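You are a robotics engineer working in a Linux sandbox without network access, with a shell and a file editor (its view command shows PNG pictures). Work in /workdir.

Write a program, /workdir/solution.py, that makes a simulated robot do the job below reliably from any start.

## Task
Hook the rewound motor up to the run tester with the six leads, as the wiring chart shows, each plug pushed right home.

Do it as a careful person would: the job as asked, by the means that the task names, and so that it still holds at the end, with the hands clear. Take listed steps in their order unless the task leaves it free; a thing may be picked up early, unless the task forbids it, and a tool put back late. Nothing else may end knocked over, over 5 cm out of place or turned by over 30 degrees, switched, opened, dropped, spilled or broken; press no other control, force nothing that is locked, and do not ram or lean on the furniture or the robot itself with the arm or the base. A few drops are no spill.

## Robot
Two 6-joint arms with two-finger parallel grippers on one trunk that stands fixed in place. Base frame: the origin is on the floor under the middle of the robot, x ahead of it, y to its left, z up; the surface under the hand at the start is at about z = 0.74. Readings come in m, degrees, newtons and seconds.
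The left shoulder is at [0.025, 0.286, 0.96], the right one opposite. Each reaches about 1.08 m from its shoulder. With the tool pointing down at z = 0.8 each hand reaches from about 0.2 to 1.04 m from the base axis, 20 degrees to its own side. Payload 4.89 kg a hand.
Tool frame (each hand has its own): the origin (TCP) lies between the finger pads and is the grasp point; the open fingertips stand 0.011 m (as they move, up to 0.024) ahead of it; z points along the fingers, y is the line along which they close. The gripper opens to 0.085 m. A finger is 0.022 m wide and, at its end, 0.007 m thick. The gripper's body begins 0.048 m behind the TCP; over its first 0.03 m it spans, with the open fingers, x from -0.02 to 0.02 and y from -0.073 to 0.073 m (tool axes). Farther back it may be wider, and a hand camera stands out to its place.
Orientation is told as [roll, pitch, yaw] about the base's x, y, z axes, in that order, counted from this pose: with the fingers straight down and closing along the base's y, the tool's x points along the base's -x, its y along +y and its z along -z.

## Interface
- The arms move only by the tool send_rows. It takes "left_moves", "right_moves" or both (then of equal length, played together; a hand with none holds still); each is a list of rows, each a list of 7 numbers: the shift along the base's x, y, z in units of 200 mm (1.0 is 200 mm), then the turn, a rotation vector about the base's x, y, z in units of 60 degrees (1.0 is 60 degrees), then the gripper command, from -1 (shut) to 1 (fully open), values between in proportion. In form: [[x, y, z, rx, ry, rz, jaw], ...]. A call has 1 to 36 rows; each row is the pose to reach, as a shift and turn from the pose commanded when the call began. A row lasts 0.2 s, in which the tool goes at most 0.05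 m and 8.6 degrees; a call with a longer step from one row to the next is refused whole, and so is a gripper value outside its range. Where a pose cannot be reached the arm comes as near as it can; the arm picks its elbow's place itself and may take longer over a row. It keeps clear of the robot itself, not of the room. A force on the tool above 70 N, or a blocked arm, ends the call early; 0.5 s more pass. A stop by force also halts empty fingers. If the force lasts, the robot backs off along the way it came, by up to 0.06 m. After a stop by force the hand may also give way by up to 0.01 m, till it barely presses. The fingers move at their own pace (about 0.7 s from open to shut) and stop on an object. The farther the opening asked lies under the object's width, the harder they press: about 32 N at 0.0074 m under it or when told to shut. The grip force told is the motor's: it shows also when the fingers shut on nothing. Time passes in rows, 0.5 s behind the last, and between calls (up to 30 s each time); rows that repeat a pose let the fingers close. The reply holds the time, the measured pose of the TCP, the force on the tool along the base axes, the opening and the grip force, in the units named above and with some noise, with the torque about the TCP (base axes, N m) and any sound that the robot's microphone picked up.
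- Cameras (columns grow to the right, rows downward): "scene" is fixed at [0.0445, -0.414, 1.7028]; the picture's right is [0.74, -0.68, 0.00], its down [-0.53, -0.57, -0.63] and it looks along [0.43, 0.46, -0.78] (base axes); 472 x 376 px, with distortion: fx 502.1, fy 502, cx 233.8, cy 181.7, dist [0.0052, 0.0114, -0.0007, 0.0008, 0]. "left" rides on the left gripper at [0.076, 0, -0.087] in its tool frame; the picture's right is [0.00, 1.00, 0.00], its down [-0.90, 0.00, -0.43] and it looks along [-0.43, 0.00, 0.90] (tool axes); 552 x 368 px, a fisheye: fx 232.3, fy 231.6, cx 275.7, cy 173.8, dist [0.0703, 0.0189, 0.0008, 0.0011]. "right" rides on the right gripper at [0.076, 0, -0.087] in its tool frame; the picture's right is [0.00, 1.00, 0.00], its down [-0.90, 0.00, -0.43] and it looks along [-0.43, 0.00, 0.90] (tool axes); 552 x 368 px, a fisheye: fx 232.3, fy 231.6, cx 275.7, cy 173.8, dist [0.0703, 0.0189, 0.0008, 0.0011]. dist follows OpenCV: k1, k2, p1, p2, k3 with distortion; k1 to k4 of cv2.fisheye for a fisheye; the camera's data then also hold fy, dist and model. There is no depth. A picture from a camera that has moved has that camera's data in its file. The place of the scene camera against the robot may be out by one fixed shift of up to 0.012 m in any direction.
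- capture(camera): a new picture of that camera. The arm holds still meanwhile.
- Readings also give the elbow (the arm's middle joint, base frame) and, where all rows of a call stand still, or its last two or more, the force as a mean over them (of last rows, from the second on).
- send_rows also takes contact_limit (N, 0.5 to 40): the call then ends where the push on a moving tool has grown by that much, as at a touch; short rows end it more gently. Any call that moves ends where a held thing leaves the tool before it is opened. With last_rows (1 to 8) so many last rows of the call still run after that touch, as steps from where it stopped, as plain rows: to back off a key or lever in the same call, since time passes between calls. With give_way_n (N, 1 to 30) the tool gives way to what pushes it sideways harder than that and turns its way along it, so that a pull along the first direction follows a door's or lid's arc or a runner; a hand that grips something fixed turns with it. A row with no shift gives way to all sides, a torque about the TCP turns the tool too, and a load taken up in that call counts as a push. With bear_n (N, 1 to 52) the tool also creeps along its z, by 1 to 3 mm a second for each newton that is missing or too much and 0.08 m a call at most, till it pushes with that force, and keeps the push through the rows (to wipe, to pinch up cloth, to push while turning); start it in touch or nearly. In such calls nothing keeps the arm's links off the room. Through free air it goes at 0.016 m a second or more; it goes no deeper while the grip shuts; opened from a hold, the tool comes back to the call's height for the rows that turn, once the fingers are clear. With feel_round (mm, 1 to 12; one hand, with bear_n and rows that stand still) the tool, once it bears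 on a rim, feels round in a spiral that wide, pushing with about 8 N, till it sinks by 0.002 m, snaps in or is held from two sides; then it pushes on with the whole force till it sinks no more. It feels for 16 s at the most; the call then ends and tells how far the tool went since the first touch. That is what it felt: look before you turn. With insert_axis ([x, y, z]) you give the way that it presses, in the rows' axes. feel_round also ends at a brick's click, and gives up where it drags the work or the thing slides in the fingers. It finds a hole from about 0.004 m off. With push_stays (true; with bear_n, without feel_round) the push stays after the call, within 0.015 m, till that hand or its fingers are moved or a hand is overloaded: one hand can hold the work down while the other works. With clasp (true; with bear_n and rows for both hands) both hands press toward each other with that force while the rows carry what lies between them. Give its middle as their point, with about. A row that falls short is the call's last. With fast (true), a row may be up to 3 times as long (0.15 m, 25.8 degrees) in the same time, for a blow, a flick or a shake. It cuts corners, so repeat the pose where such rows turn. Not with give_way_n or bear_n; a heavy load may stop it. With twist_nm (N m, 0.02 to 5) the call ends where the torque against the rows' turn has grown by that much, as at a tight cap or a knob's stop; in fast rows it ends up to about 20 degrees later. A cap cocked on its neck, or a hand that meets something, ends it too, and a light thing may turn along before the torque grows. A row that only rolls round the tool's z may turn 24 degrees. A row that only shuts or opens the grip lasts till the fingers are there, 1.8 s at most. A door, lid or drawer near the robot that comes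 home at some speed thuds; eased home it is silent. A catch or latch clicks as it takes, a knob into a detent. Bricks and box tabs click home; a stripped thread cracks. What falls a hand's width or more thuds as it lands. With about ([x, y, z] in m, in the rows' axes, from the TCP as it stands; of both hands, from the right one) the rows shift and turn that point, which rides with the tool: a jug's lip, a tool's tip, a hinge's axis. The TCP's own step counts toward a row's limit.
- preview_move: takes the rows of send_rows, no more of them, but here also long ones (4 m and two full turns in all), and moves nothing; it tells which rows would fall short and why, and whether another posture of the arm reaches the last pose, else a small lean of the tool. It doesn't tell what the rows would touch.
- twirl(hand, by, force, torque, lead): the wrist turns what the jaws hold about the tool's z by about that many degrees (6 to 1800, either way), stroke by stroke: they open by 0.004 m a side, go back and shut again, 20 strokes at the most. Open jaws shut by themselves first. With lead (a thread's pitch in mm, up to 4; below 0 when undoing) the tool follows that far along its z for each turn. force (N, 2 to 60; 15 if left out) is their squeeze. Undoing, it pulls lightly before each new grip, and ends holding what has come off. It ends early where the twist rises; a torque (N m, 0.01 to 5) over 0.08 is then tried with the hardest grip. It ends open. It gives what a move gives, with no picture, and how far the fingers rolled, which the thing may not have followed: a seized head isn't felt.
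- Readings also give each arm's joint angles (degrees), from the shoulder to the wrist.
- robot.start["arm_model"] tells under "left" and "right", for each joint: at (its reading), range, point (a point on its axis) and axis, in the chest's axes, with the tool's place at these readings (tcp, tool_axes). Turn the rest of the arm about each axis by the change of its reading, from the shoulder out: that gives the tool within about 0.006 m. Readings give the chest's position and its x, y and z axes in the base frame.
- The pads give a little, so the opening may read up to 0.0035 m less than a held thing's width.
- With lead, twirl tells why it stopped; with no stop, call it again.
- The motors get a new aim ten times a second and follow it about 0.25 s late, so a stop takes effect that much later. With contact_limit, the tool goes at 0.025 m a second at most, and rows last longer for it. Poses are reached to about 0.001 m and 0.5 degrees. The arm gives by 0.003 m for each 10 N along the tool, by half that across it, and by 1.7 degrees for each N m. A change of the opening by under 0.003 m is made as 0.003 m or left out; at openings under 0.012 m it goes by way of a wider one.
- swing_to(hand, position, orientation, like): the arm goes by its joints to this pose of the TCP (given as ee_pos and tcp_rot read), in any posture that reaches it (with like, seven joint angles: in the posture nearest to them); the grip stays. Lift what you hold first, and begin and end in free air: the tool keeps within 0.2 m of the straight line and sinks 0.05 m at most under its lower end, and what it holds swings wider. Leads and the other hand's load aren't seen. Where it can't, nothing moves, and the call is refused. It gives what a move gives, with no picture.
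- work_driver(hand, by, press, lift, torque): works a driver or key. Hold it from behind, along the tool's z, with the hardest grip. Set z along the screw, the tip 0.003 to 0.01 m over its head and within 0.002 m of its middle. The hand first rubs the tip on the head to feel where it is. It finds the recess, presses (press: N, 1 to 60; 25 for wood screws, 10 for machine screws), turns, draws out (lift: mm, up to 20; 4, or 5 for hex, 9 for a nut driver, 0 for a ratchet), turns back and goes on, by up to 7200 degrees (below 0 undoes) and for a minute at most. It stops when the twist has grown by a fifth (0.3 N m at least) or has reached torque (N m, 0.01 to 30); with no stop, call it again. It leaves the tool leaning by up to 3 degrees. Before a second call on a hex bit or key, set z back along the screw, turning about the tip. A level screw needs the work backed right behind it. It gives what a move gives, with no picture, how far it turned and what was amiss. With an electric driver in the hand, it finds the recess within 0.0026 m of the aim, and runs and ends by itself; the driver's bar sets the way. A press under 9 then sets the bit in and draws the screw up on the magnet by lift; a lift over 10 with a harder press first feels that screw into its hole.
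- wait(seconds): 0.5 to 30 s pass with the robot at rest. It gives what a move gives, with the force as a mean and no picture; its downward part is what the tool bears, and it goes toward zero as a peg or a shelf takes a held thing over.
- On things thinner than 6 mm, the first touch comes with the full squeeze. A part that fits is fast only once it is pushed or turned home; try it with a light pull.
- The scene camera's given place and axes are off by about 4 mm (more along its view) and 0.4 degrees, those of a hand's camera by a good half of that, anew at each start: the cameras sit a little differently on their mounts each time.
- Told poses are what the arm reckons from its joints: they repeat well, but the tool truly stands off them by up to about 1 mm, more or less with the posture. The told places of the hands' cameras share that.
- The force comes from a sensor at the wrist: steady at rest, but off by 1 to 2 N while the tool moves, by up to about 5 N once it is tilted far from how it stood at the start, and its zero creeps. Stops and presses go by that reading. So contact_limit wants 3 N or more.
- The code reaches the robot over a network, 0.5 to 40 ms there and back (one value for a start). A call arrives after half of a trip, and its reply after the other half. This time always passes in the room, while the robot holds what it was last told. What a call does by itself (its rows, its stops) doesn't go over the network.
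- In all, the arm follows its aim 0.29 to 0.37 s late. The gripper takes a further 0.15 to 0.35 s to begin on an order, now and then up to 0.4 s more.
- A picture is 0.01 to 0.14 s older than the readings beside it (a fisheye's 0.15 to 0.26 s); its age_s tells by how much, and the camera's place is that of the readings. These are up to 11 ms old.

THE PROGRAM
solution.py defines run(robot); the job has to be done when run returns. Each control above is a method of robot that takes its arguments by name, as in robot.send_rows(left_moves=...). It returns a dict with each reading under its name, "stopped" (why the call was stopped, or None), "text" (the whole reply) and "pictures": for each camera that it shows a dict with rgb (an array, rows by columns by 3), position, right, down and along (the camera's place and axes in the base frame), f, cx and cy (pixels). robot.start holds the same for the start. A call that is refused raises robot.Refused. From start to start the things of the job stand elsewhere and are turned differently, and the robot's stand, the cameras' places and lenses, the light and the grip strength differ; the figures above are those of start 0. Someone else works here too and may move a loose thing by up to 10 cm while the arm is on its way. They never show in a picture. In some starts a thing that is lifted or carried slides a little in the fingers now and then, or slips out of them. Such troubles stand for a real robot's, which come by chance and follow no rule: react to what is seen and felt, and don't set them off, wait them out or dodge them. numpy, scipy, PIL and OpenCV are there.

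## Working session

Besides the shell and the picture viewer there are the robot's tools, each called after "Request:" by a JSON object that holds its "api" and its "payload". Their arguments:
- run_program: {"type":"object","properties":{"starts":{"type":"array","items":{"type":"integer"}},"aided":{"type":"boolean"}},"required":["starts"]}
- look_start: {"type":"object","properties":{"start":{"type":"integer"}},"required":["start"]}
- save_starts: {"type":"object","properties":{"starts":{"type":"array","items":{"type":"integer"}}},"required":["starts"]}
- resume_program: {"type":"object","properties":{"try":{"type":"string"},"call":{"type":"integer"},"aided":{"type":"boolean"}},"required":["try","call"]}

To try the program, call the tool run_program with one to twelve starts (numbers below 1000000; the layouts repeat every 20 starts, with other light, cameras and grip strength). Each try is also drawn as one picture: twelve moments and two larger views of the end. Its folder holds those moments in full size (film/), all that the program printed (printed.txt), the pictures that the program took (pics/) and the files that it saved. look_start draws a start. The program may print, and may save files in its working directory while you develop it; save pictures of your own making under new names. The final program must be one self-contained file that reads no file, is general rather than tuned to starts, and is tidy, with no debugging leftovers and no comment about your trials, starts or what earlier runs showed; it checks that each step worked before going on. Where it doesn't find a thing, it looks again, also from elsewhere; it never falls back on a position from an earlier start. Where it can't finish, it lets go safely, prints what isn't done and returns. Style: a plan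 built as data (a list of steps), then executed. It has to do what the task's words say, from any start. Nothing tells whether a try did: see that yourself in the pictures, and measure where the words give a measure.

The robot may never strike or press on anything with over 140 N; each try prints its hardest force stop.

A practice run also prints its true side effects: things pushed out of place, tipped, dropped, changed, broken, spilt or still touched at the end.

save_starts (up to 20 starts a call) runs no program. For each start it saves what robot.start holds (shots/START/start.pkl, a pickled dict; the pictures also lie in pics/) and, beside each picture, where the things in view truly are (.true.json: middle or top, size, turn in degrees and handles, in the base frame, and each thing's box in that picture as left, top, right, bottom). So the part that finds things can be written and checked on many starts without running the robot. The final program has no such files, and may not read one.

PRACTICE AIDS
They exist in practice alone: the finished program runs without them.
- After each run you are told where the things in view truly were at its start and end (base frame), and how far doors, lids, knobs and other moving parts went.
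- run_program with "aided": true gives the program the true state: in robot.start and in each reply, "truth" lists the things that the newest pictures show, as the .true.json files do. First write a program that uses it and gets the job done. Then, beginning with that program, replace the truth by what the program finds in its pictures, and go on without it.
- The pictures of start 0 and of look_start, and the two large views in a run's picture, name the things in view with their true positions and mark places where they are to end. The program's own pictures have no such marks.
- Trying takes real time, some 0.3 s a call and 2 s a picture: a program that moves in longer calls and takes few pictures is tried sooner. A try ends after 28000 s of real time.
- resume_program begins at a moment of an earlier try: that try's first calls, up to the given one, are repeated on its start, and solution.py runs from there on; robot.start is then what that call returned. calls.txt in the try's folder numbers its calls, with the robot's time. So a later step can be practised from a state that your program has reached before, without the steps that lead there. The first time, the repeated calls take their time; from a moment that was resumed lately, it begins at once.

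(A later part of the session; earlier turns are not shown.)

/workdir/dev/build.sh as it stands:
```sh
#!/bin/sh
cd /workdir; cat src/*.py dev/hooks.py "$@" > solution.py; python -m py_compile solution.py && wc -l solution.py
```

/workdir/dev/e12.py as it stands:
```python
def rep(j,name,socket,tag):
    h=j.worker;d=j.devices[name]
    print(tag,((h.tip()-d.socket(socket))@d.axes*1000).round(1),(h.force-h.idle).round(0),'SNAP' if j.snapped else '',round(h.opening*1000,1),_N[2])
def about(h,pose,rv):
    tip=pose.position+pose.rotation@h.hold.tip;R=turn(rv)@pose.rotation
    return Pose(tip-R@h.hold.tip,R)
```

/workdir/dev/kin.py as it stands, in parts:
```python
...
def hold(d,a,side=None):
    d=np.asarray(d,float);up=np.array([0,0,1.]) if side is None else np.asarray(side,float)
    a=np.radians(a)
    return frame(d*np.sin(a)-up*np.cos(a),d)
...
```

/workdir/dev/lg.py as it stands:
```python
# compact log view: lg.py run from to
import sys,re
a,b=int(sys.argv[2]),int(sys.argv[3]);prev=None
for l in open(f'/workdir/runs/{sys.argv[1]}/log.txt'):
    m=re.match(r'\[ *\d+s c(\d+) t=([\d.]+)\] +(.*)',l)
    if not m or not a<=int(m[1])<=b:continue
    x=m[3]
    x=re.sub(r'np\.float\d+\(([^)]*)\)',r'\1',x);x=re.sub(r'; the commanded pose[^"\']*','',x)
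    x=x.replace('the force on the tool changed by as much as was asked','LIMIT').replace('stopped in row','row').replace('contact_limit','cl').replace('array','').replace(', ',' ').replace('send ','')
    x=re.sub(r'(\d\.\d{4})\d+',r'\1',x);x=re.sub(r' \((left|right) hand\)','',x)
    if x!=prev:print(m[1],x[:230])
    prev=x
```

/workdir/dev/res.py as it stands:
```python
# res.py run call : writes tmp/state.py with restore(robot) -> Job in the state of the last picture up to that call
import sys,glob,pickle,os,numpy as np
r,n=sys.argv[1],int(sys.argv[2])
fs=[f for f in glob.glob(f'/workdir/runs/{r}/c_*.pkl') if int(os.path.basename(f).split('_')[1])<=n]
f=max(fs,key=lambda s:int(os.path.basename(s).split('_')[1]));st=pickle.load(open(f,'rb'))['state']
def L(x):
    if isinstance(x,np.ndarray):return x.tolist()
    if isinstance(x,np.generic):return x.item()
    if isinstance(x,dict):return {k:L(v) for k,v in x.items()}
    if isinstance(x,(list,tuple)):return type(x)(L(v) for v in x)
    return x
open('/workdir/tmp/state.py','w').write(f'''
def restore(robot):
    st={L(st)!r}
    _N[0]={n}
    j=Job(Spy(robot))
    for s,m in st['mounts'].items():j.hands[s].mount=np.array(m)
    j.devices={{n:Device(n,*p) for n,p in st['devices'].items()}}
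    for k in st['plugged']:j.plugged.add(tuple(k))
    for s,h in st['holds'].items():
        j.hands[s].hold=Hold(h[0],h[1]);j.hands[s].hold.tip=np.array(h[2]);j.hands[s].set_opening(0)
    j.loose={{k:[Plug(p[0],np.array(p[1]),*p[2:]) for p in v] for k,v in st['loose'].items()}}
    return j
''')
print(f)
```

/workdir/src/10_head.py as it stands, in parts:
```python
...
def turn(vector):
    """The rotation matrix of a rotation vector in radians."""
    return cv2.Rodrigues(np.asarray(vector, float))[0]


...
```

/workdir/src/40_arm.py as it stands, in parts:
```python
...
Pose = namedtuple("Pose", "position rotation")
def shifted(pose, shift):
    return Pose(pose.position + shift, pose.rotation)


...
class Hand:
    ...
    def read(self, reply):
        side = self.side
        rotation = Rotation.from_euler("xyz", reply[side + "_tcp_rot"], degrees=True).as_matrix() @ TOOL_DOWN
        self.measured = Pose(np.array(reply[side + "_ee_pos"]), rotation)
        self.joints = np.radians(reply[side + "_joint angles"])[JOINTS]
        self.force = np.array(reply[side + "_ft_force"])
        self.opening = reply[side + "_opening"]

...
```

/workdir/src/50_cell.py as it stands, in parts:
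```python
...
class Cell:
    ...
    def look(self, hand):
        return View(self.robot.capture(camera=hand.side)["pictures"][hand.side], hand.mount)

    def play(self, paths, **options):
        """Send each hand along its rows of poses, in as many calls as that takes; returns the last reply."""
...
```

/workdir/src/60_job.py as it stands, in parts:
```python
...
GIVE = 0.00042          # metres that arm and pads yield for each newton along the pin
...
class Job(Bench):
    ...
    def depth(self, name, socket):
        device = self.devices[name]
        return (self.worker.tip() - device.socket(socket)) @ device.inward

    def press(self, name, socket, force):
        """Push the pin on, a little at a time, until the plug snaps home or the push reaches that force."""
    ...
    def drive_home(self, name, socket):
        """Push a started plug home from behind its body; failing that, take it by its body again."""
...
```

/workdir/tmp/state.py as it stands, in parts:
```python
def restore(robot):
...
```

```bash
cd /workdir; python dev/lg.py 017_start30 58 80; python dev/ins.py 017 | awk '{print}' | cut -c1-120 | head -110
```

```text
58 R4 p=[0.6515 -0.0102 0.8097] r=[-14.0 43.9 172.0] F=[0.5 -2.6 1.6] o=0.0119  
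58 brace cost 0.36
59 L25 p=[0.8025 -0.047 0.9431] r=[0.0 -0.1 -60.0] F=[-0.3 0.9 0.0] o=0.0  
60 L4 p=[0.8027 -0.0469 0.9] r=[-0.1 0.0 -60.0] F=[0.0 0.1 1.0] o=0.0  
61 L8 p=[0.8025 -0.0472 0.8837] r=[-0.1 0.0 -60.0] F=[0.1 0.6 1.2] o=0.0 {'cl': 4} ["row 8: LIMIT's line as far along as the tool got"]
61 brace touch 0.2
62 L4 p=[0.8024 -0.0473 0.8837] r=[0.3 0.0 -60.0] F=[-4.1 2.8 36.4] o=0.0 {'bear_n': 40 'push_stays': True} 
63 cap right
63 recheck ['L1' 'L2' 'L3' 'PE' 'T1' 'T2'] 6 [ 0.6019 -0.126  -0.0579]
64 R5 p=[0.6832 -0.0093 0.8095] r=[-14.0 44.0 172.0] F=[-0.1 -2.8 1.3] o=0.0119  
65 cap right
66 R2 p=[0.695 -0.0069 0.8102] r=[-12.1 42.2 172.5] F=[-1.2 -1.4 1.3] o=0.0119 {'bear_n': 10 'feel_round': 5} ['the right tool went since the first touch: [0.0075 0.0019 0.0011]' 'row 2: it sank and bears again or is held from two si
66 tip [ 7.4  0.8 -1.3] 1.1
67 R1 p=[0.6951 -0.0069 0.8102] r=[-11.8 41.9 172.7] F=[-10.8 -3.6 2.7] o=0.0119  
67 tip [ 7.3  0.8 -1.6] 10.7
68 R1 p=[0.6953 -0.0069 0.8102] r=[-11.7 41.6 172.8] F=[-16.3 -4.8 3.9] o=0.0119  
68 tip [ 7.4  0.8 -1.8] 16.3
69 R1 p=[0.6953 -0.0069 0.8102] r=[-11.6 41.6 172.8] F=[-1.9 -3.5 2.1] o=0.0119  
70 R1 p=[0.6954 -0.0073 0.81] r=[-11.6 41.7 172.8] F=[0.3 -2.2 1.2] o=0.0175  
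71 R4 p=[0.6694 -0.0053 0.8001] r=[-11.6 41.7 172.8] F=[0.7 -2.0 1.7] o=0.0175  
72 R1 p=[0.6692 -0.0058 0.8001] r=[-11.6 41.8 172.8] F=[-0.1 -2.4 2.3] o=0.0059  
72 tip [ 7.5  0.5 -1.8] -0.0
73 R1 p=[0.6693 -0.0057 0.8001] r=[-11.5 41.6 172.9] F=[-9.7 -4.0 3.0] o=0.0059  
73 tip [ 7.5  0.7 -2.1] 9.6
74 R1 p=[0.6694 -0.0056 0.8003] r=[-11.2 41.2 173.0] F=[-20.4 -6.7 4.3] o=0.0059  
74 tip [ 7.5  0.6 -2.4] 20.4
75 R1 p=[0.6707 -0.0051 0.8005] r=[-11.3 41.0 173.2] F=[-25.8 -5.3 4.4] o=0.0059  
75 tip [ 8.8  1.4 -2.4] 25.8
76 R1 p=[0.673 -0.0039 0.8006] r=[-11.3 40.9 173.2] F=[-29.6 -4.8 4.5] o=0.0059  
76 tip [11.1  2.6 -2.4] 29.5
77 R1 p=[0.6777 -0.0043 0.8026] r=[-11.4 41.1 173.2] F=[-28.3 -4.9 7.3] o=0.0059  
77 tip [15.9  2.1 -0.2] 28.3
78 R1 p=[0.6781 -0.0043 0.8028] r=[-11.3 40.9 173.3] F=[-37.3 -6.2 8.4] o=0.0059  
78 tip [16.2  2.1 -0.2] 37.3
79 R1 p=[0.6807 -0.0032 0.8028] r=[-11.3 40.9 173.3] F=[-37.4 -4.2 8.6] o=0.0059  
79 tip [18.8  3.1 -0.2] 37.3
80 R1 p=[0.6845 -0.0024 0.8035] r=[-11.6 40.9 173.2] F=[-37.1 -3.9 10.7] o=0.0059  
80 tip [22.7  4.   0.5] 37.0
## 017_start24
65 tester red     t45 s10 k-20 feel  6s ok [ 8.9 -0.6  1.6] Fmax 17 end 13.8  | 
107 motor red      t55 s15 k-10 feel  4s ok [  0.6  -0.8 -10.2] Fmax 11 end 13.8  | 
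143 tester yellow  t21 s10 k40 feel  6s ok [ 9.9 -1.3  1.6] Fmax 34 end 17.1  | 
190 motor yellow   t55 s15 k-10 feel  5s ok [ 0.5 -1.  -8.7] Fmax 25 end 15.8  | 
241 tester blue    t45 s10 k0 feel  5s ok [13.2 -1.  -0.6] Fmax 15 end 16.9  | 
282 motor blue     t55 s15 k-20 feel  4s ok [ 0.2 -0.1 -7. ] Fmax 35 end 18.7  | 
356 tester green   t45 s10 k0 feel 14s ok [ 8.2  0.3 -0.2] Fmax 47 end 12.2 NOSNAP | 
412 tester green   t55 s10 k0 feel  6s ok [ 9.9 -0.3  0.3] Fmax 36 end 21.8  | 
458 motor green    t55 s0 k0 feel  4s ok [ 0.4 -0.8 -8.6] Fmax 18 end 14.8  | 
510 tester first w t45 s10 k0 feel  7s ok [14.8 -1.   1.4] Fmax 16 end 18.9  | 
558 motor first wh t55 s0 k10 feel  4s ok [  0.2  -0.8 -10.4] Fmax 11 end 13.4  | 
617 tester second  t45 s10 k10 feel  7s ok [14.4 -1.1  1.1] Fmax 12 end 18.5  | 
656 motor second w t55 s0 k-10 feel  7s ok [ 0.7 -1.5 -9.9] Fmax 19 end 15.7  | 
## 017_start30
66 tester red     t45 s10 k0 feel  8s ok [ 7.4  0.8 -1.3] Fmax 41 end 31.4 NOSNAP | 
186 tester green   t45 s10 k0 feel  6s ok [11.9 -0.   1.4] Fmax 17 end 17.0  | 
230 motor green    t55 s0 k-10 feel 10s ok [-0.5 -0.8 -4.9] Fmax 15 end 4.9 NOSNAP | 
271 motor green    t55 s0 k0 feel 16s ok [ 1.3  0.2 -6.9] Fmax 24 end 17.8  | 
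327 tester first w t45 s10 k0 feel  6s ok [14.  -0.5 -1.2] Fmax 12 end 17.7  | 
363 motor first wh t55 s15 k-30 feel  4s ok [ 0.8 -0.  -6.1] Fmax 19 end 12.8  | 
432 tester second  t45 s10 k0 feel  6s ok [ 8.8 -1.3  1.4] Fmax 20 end 18.5  | 
478 motor second w t55 s15 k10 feel  4s ok [ 0.7 -0.2 -9.8] Fmax 11 end 13.8  | 
## 017_start34
61 tester red     t45 s10 k-10 feel  4s ok [ 7.8  1.7 -1.1] Fmax 30 end 17.6  | 
105 motor red      t55 s15 k-10 feel 10s ok [ -0.4   0.1 -10.1] Fmax 16 end 16.0  | 
150 tester yellow  t45 s0 k0 feel 16s ok [12.5  1.8  0.2] Fmax 11 end 15.0  | 
185 motor yellow   t55 s15 k-20 feel 12s ok [ -0.4   0.6 -12.4] Fmax 10 end 14.2  | 
221 tester blue    t45 s-10 k0 feel  5s ok [ 6.2  1.6 -0.9] Fmax 25 end 14.6  | 
265 motor blue     t55 s15 k-20 feel  4s ok [-0.2  1.1 -9.2] Fmax 12 end 13.0  | 
301 tester green   t35 s0 k30 feel  6s ok [8.3 1.6 2.2] Fmax 18 end 14.3  | 
343 motor green    t55 s0 k-10 feel 10s ok [ -1.    0.4 -12.3] Fmax 11 end 15.7  | 
388 tester first w t21 s-30 k10 feel  5s ok [10.3  0.5 -0.4] Fmax 32 end 19.6  | 
437 motor first wh t55 s0 k-20 feel  4s ok [-0.4  0.9 -8.6] Fmax 27 end 13.5  | 
484 tester second  t21 s60 k-10 feel  6s ok [8.6 2.  1.2] Fmax 15 end 9.1 NOSNAP | 
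## 017_start37
102 tester red     t45 s20 k0 feel  6s ok [12.6 -0.4 -1.6] Fmax 14 end 16.8  | 
176 motor red      t55 s15 k0 feel 10s ok [  0.1  -1.2 -11.8] Fmax 10 end 14.9  | 
214 tester yellow  t45 s10 k0 feel  4s ok [11.5 -0.5 -0.8] Fmax 13 end 14.9  | 
249 motor yellow   t55 s15 k-10 feel 14s ok [ -5.6  -4.4 -15.1] Fmax 15 end 17.2 NOSNAP | 
552 tester blue    t45 s10 k0 feel  4s ok [11.1 -0.5 -1. ] Fmax 20 end 16.5  | 
594 motor blue     t55 s15 k-10 feel 16s ok [  1.7   0.3 -14. ] Fmax 0 end 14.0  | 
799 tester green   t45 s10 k0 feel  5s ok [11.5 -0.6 -1. ] Fmax 14 end 16.2  | 
839 motor green    t55 s0 k-10 feel  4s ok [  0.1  -0.6 -10.2] Fmax 20 end 16.6  | 
892 tester first w t45 s10 k0 feel  5s ok [13.4 -0.4 -0.5] Fmax 13 end 17.4  | 
930 motor first wh t55 s15 k-20 feel  9s ok [  0.6  -1.3 -10.7] Fmax 13 end 14.4  | 
991 tester second  t45 s0 k0 feel  5s ok [10.3 -0.8 -1.8] Fmax 23 end 16.9  | 
1034 motor second w t55 s0 k-20 feel  4s ok [ 0.3 -0.5 -6.3] Fmax 43 end 17.4  | 
## 017_start39
68 tester red     t28 s10 k0 feel  6s ok [ 6.9  1.8 -0.7] Fmax 39 end 23.1  | 
116 motor red      t55 s15 k10 feel  4s ok [  0.7   0.1 -10. ] Fmax 17 end 14.7  | 
160 tester yellow  t45 s10 k0 feel  6s ok [11.9  1.4 -0.2] Fmax 14 end 16.3  | 
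202 motor yellow   t55 s15 k-10 feel  5s ok [ 1.6 -0.1 -9.9] Fmax 16 end 15.6  | 
248 tester blue    t45 s10 k0 feel  6s ok [9.8 1.  1.4] Fmax 13 end 14.5  | 
290 motor blue     t55 s15 k0 feel  8s ok [ -0.5  -0.1 -11.9] Fmax 18 end 17.1  | 
335 tester green   t45 s10 k0 feel  6s ok [10.8  1.3 -1.8] Fmax 17 end 17.1  | 
381 motor green    t55 s0 k-20 feel  3s ok [ 0.6  0.4 -8.7] Fmax 16 end 14.2  | 
455 tester first w t45 s10 k10 feel  5s ok [11.6  1.6 -1. ] Fmax 17 end 16.0  | 
496 motor first wh t55 s0 k20 feel  7s ok [-0.9  0.8 -8.9] Fmax 29 end 17.4  | 
567 tester second  t45 s0 k0 feel  6s ok [11.7  1.1  1. ] Fmax 18 end 17.3  | 
609 motor second w t55 s0 k0 feel  4s ok [  0.6   1.  -12. ] Fmax 15 end 17.1  | 
## 017_start40
63 tester red     t45 s10 k0 feel  5s ok [ 5.9  0.8 -2.2] Fmax 16 end 17.3  | 
107 motor red      t55 s15 k-20 feel  3s ok [-0.1 -0.  -9.5] Fmax 17 end 14.5  | 
201 tester yellow  t45 s10 k0 feel  6s ok [9.5 0.5 0.8] Fmax 17 end 17.2  | 
244 motor yellow   t55 s15 k-10 feel  4s ok [  0.1  -0.4 -11.7] Fmax 18 end 17.2  | 
291 tester blue    t45 s10 k0 feel  5s ok [11.5  0.7 -1.4] Fmax 27 end 16.9  | 
334 motor blue     t55 s15 k-20 feel  8s ok [ -0.5  -0.9 -10. ] Fmax 18 end 15.1  | 
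380 tester green   t45 s10 k0 feel 18s NO [ 4.5 -3.2 -2.8]  NOSNAP | 
420 tester green   t55 s10 k-20 feel  5s ok [11.4  0.6 -1.7] Fmax 15 end 15.4  | 
463 motor green    t55 s0 k0 feel  4s ok [ -0.8   0.  -13.5] Fmax 14 end 18.0  | 
## 017_start49
66 tester red     t45 s10 k30 feel  6s ok [12.3 -1.2 -0.3] Fmax 10 end 16.5  | 
102 motor red      t55 s15 k-10 feel  4s ok [ 0.4 -1.2 -9.4] Fmax 12 end 14.2  | 
139 tester yellow  t45 s10 k0 feel  6s ok [ 8.6 -1.2 -0.9] Fmax 24 end 15.9  | 
182 motor yellow   t55 s15 k-20 feel  4s ok [ 1.1 -0.8 -6.7] Fmax 17 end 13.1  | 
229 tester blue    t45 s10 k0 feel  5s ok [13.  -1.1 -0.6] Fmax 14 end 17.2  | 
266 motor blue     t55 s15 k-20 feel  5s ok [ 0.8 -1.2 -7.4] Fmax 24 end 13.7  | 
389 tester green   t45 s10 k0 feel  6s ok [ 8.4 -1.5  0.9] Fmax 24 end 17.8  | 
433 motor green    t55 s0 k-20 feel  4s ok [ 0.3 -0.3 -6.4] Fmax 21 end 12.2  | 
531 tester first w t45 s0 k0 feel  5s ok [ 8.6 -1.8 -0.5] Fmax 32 end 15.6  | 
574 motor first wh t55 s0 k0 feel  4s ok [  0.5  -0.4 -10.2] Fmax 14 end 15.4  | 
643 tester second  t45 s-10 k0 feel  5s ok [11.4 -2.1  0.1] Fmax 19 end 17.3  | 
685 motor second w t55 s0 k-20 feel  4s ok [ 0.3 -0.4 -7.5] Fmax 14 end 11.2  | 
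## 017_start53
67 tester red     t45 s30 k-20 feel  4s ok [ 5.5  1.1 -0.1] Fmax 19 end 13.8  | 
110 motor red      t55 s15 k0 feel  4s ok [  0.2  -0.  -10. ] Fmax 22 end 16.2  | 
156 tester yellow  t45 s10 k0 feel  4s ok [10.2  0.4 -0.5] Fmax 13 end 14.1  | 
193 motor yellow   t55 s15 k-20 feel 10s ok [ -1.5  -1.2 -10.3] Fmax 13 end 14.4  | 
233 tester blue    t45 s10 k0 feel  6s ok [ 9.5  0.3 -0.3] Fmax 16 end 13.1  | 
274 motor blue     t55 s15 k-20 feel  3s ok [ 0.8 -0.6 -8.5] Fmax 25 end 15.2  | 
321 tester green   t45 s10 k0 feel  6s ok [ 9.8  0.3 -1.1] Fmax 19 end 16.2  | 
369 motor green    t55 s0 k-10 feel 10s ok [ -0.9  -0.8 -11.8] Fmax 13 end 15.8  | 
435 tester first w t45 s10 k0 feel  6s ok [ 9.5  0.5 -0.7] Fmax 16 end 14.8  | 
481 motor first wh t55 s0 k-10 feel  6s ok [  0.7  -0.4 -12.2] Fmax 14 end 17.0  | 
548 tester second  t45 s0 k0 feel  6s ok [10.6  0.1 -0.4] Fmax 21 end 15.0  | 
589 motor second w t55 s0 k-10 feel  4s ok [ 0.3  0.1 -9.8] Fmax 48 end 16.0  | 
```

```bash
cd /workdir; cat > tmp/x.py <<'EOF'
def probe(j,h,R):
    p=h.pose;y=p.rotation[:,1];f=[]
    for s in (1,-1):
        j.play({h:[shifted(p,s*.002*y)]*2});f.append(h.force@y)
    j.play({h:[p]});print('probe',np.round(f,1))
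def wobble(j,name,force,ang=3):
    hand,device=j.worker,j.devices[name]
    rotation,tip=hand.measured.rotation,hand.tip()+GIVE*force*device.inward
    a,b=device.face_axes
    leans=[np.radians(ang)*(np.cos(p)*a+np.sin(p)*b) for p in np.arange(12)*np.pi/3]+[np.zeros(3)]
    j.play({hand:[Pose(tip-turn(l)@rotation@hand.hold.tip,turn(l)@rotation) for l in leans]})
def run(robot):
    j=restore(robot);h=j.worker;name,socket='tester','L1';d=j.devices[name];R=lambda t:rep(j,name,socket,t)
    R('start')
    r=j.play({h:[h.pose]*2},bear_n=10,feel_round=5,insert_axis=d.inward.tolist());R('feel')
    j.press(name,socket,15);R('press');j.look(h)
    probe(j,h,R);R('probed')
    for k in range(3):
        wobble(j,name,14);R('wobble');j.play({h:[h.measured]});R('rest');j.look(h)
        if j.depth(name,socket)>.011:break
    probe(j,h,R);R('probed')
    for k in range(2):
        j.play({h:[shifted(h.pose,-.0015*d.inward)]*2});R('pull')
    j.press(name,socket,15);R('press');j.look(h)
    if not j.snapped:j.drive_home(name,socket);R('home')
    j.look(h)
EOF
python dev/res.py 017_start30 65; sh dev/build.sh tmp/state.py dev/e12.py tmp/x.py
```

```text
/workdir/runs/017_start30/c_065_right.pkl
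1651 solution.py
```

Request:
{"api": "resume_program", "payload": {"try": "017_start30", "call": 65}}

```text
start 30: the program ran to its end; ended at 146 s after 30 calls; force stops 0; side effects: run tester is still touched; test lead1 a is still touched; picture: runs/021_start30/film.png
truly, at the start (base frame, m): red lead middle [0.688, -0.221, 0.742]; red plug middle [0.633, -0.08, 0.746], turned -167.0 degrees; red plug middle [0.672, -0.071, 0.746], turned 14.0 degrees; yellow lead middle [0.491, 0.253, 0.742]; yellow plug middle [0.549, 0.113, 0.746], turned 16.0 degrees; yellow plug middle [0.511, 0.103, 0.746], turned 16.0 degrees; blue lead middle [0.69, -0.441, 0.742]; blue plug middle [0.552, -0.378, 0.746], turned -122.0 degrees; blue plug middle [0.573, -0.344, 0.746], turned 59.0 degrees; green lead middle [0.67, 0.26, 0.742]; green plug middle [0.653, 0.11, 0.746], turned -14.0 degrees; green plug middle [0.614, 0.12, 0.746], turned 167.0 degrees; white lead middle [0.608, -0.123, 0.742]; white plug middle [0.574, 0.024, 0.746], turned -175.0 degrees; white plug middle [0.614, 0.028, 0.746], turned 6.0 degrees; white lead middle [0.872, 0.49, 0.742]
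truly, at the end (base frame, m): red lead middle [0.583, -0.167, 0.753]; red plug middle [0.723, -0.003, 0.792], turned 88.0 degrees; red plug middle [0.581, -0.419, 0.747], turned 54.0 degrees; yellow lead middle [0.491, 0.253, 0.742]; yellow plug middle [0.549, 0.113, 0.746], turned 16.0 degrees; yellow plug middle [0.511, 0.103, 0.746], turned 16.0 degrees; blue lead middle [0.69, -0.441, 0.742]; blue plug middle [0.552, -0.378, 0.746], turned -122.0 degrees; blue plug middle [0.574, -0.344, 0.746], turned -122.0 degrees; green lead middle [0.67, 0.26, 0.742]; green plug middle [0.653, 0.11, 0.746], turned -14.0 degrees; green plug middle [0.614, 0.12, 0.746], turned 167.0 degrees; white lead middle [0.609, -0.123, 0.742]; white plug middle [0.574, 0.024, 0.746], turned -174.0 degrees; white plug middle [0.614, 0.028, 0.746], turned -176.0 degrees; white lead middle [0.872, 0.49, 0.742]
start [-3.9 -0.1 -0.5] [0. 0. 0.]  11.9 0.0
feel [12.4 -0.3  1. ] [ 1.  1. -1.]  11.6 118.8
press [12.6 -0.2  0.6] [ 1. -2.  1.]  11.6 121.3
probe [-0.6  6.6]
probed [12.6 -0.3  0.7] [3. 0. 0.]  11.6 124.3
wobble [15.3 -0.5  0.5] [-6. -2.  1.]  11.6 127.5
rest [15.3 -0.5  0.5] [ 1. -2.  1.]  11.6 128.4
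probe [-0.2  6.9]
probed [15.3 -0.4  0.6] [ 3. -0.  0.]  11.6 131.4
pull [15.4 -0.4  0.6] [ 6. -0.  0.]  11.6 132.4
pull [13.1 -0.5  0.7] [7. 0. 0.]  11.6 133.5
press [14.   0.3 -0.4] [ 2. -3.  1.]  11.6 136.9
home [19.2  0.5 -1.5] [3. 0. 0.] SNAP 6.7 145.7
```

```bash
cd /workdir; python - <<'EOF'
s=open('tmp/x.py').read()
s=s[:s.index('def run')]+'''
def run(robot):
    j=restore(robot);h=j.worker;name,socket='tester','L1';d=j.devices[name];R=lambda t:rep(j,name,socket,t)
    h.idle=np.array([-.1,-2.8,1.3]);R('start')
    j.play({h:[shifted(h.pose,-.0015*d.inward)]*2});R('pull');j.play({h:[h.measured]});R('rest')
    j.press(name,socket,15);R('press')
    for k in range(3):
        wobble(j,name,14);R('wobble');j.play({h:[h.measured]});R('rest');j.look(h)
        if j.depth(name,socket)>.011:break
    j.play({h:[shifted(h.pose,-.0015*d.inward)]*2});R('pull')
    j.press(name,socket,15);R('press');j.look(h)
    if not j.snapped:j.drive_home(name,socket);R('home')
    j.look(h)
'''
open('tmp/x.py','w').write(s)
EOF
python dev/res.py 017_start30 69; sh dev/build.sh tmp/state.py dev/e12.py tmp/x.py
```

```text
/workdir/runs/017_start30/c_065_right.pkl
1649 solution.py
```

Request:
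{"api": "resume_program", "payload": {"try": "017_start30", "call": 69}}

```text
start 30: the program ran to its end; ended at 145 s after 22 calls; force stops 0; side effects: run tester is still touched; test lead1 a is still touched; picture: runs/022_start30/film.png
truly, at the start (base frame, m): red lead middle [0.688, -0.221, 0.742]; red plug middle [0.633, -0.08, 0.746], turned -167.0 degrees; red plug middle [0.672, -0.071, 0.746], turned 14.0 degrees; yellow lead middle [0.491, 0.253, 0.742]; yellow plug middle [0.549, 0.113, 0.746], turned 16.0 degrees; yellow plug middle [0.511, 0.103, 0.746], turned 16.0 degrees; blue lead middle [0.69, -0.441, 0.742]; blue plug middle [0.552, -0.378, 0.746], turned -122.0 degrees; blue plug middle [0.573, -0.344, 0.746], turned 59.0 degrees; green lead middle [0.67, 0.26, 0.742]; green plug middle [0.653, 0.11, 0.746], turned -14.0 degrees; green plug middle [0.614, 0.12, 0.746], turned 167.0 degrees; white lead middle [0.608, -0.123, 0.742]; white plug middle [0.574, 0.024, 0.746], turned -175.0 degrees; white plug middle [0.614, 0.028, 0.746], turned 6.0 degrees; white lead middle [0.872, 0.49, 0.742]
truly, at the end (base frame, m): red lead middle [0.582, -0.167, 0.752]; red plug middle [0.723, -0.004, 0.792], turned 88.0 degrees; red plug middle [0.581, -0.419, 0.747], turned 56.0 degrees; yellow lead middle [0.491, 0.253, 0.742]; yellow plug middle [0.549, 0.113, 0.746], turned 16.0 degrees; yellow plug middle [0.511, 0.103, 0.746], turned 16.0 degrees; blue lead middle [0.69, -0.441, 0.742]; blue plug middle [0.552, -0.378, 0.746], turned -122.0 degrees; blue plug middle [0.574, -0.344, 0.746], turned -122.0 degrees; green lead middle [0.67, 0.26, 0.742]; green plug middle [0.653, 0.11, 0.746], turned -14.0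 degrees; green plug middle [0.614, 0.12, 0.746], turned 167.0 degrees; white lead middle [0.609, -0.123, 0.742]; white plug middle [0.574, 0.024, 0.746], turned -174.0 degrees; white plug middle [0.614, 0.028, 0.746], turned -176.0 degrees; white lead middle [0.872, 0.49, 0.742]
start [ 7.5  0.7 -1.8] [-2. -1.  1.]  11.9 0.0
pull [ 7.5  0.7 -1.7] [ 4. -0. -0.]  11.9 124.9
rest [ 7.4  0.6 -1.7] [0. 1. 0.]  11.9 125.8
press [ 7.6  0.6 -2.3] [-2. -1.  1.]  11.6 128.3
wobble [12.6 -0.2 -1.6] [-2. -2.  2.]  11.6 131.6
rest [12.6 -0.1 -1.6] [-1. -2.  0.]  11.6 132.4
pull [12.6 -0.1 -1.4] [ 5. -0. -0.]  11.6 133.6
press [12.7 -0.  -1.7] [-2. -2.  0.]  11.6 136.1
home [19.1 -0.  -2.3] [-2. -2.  1.] SNAP 6.7 145.0
```

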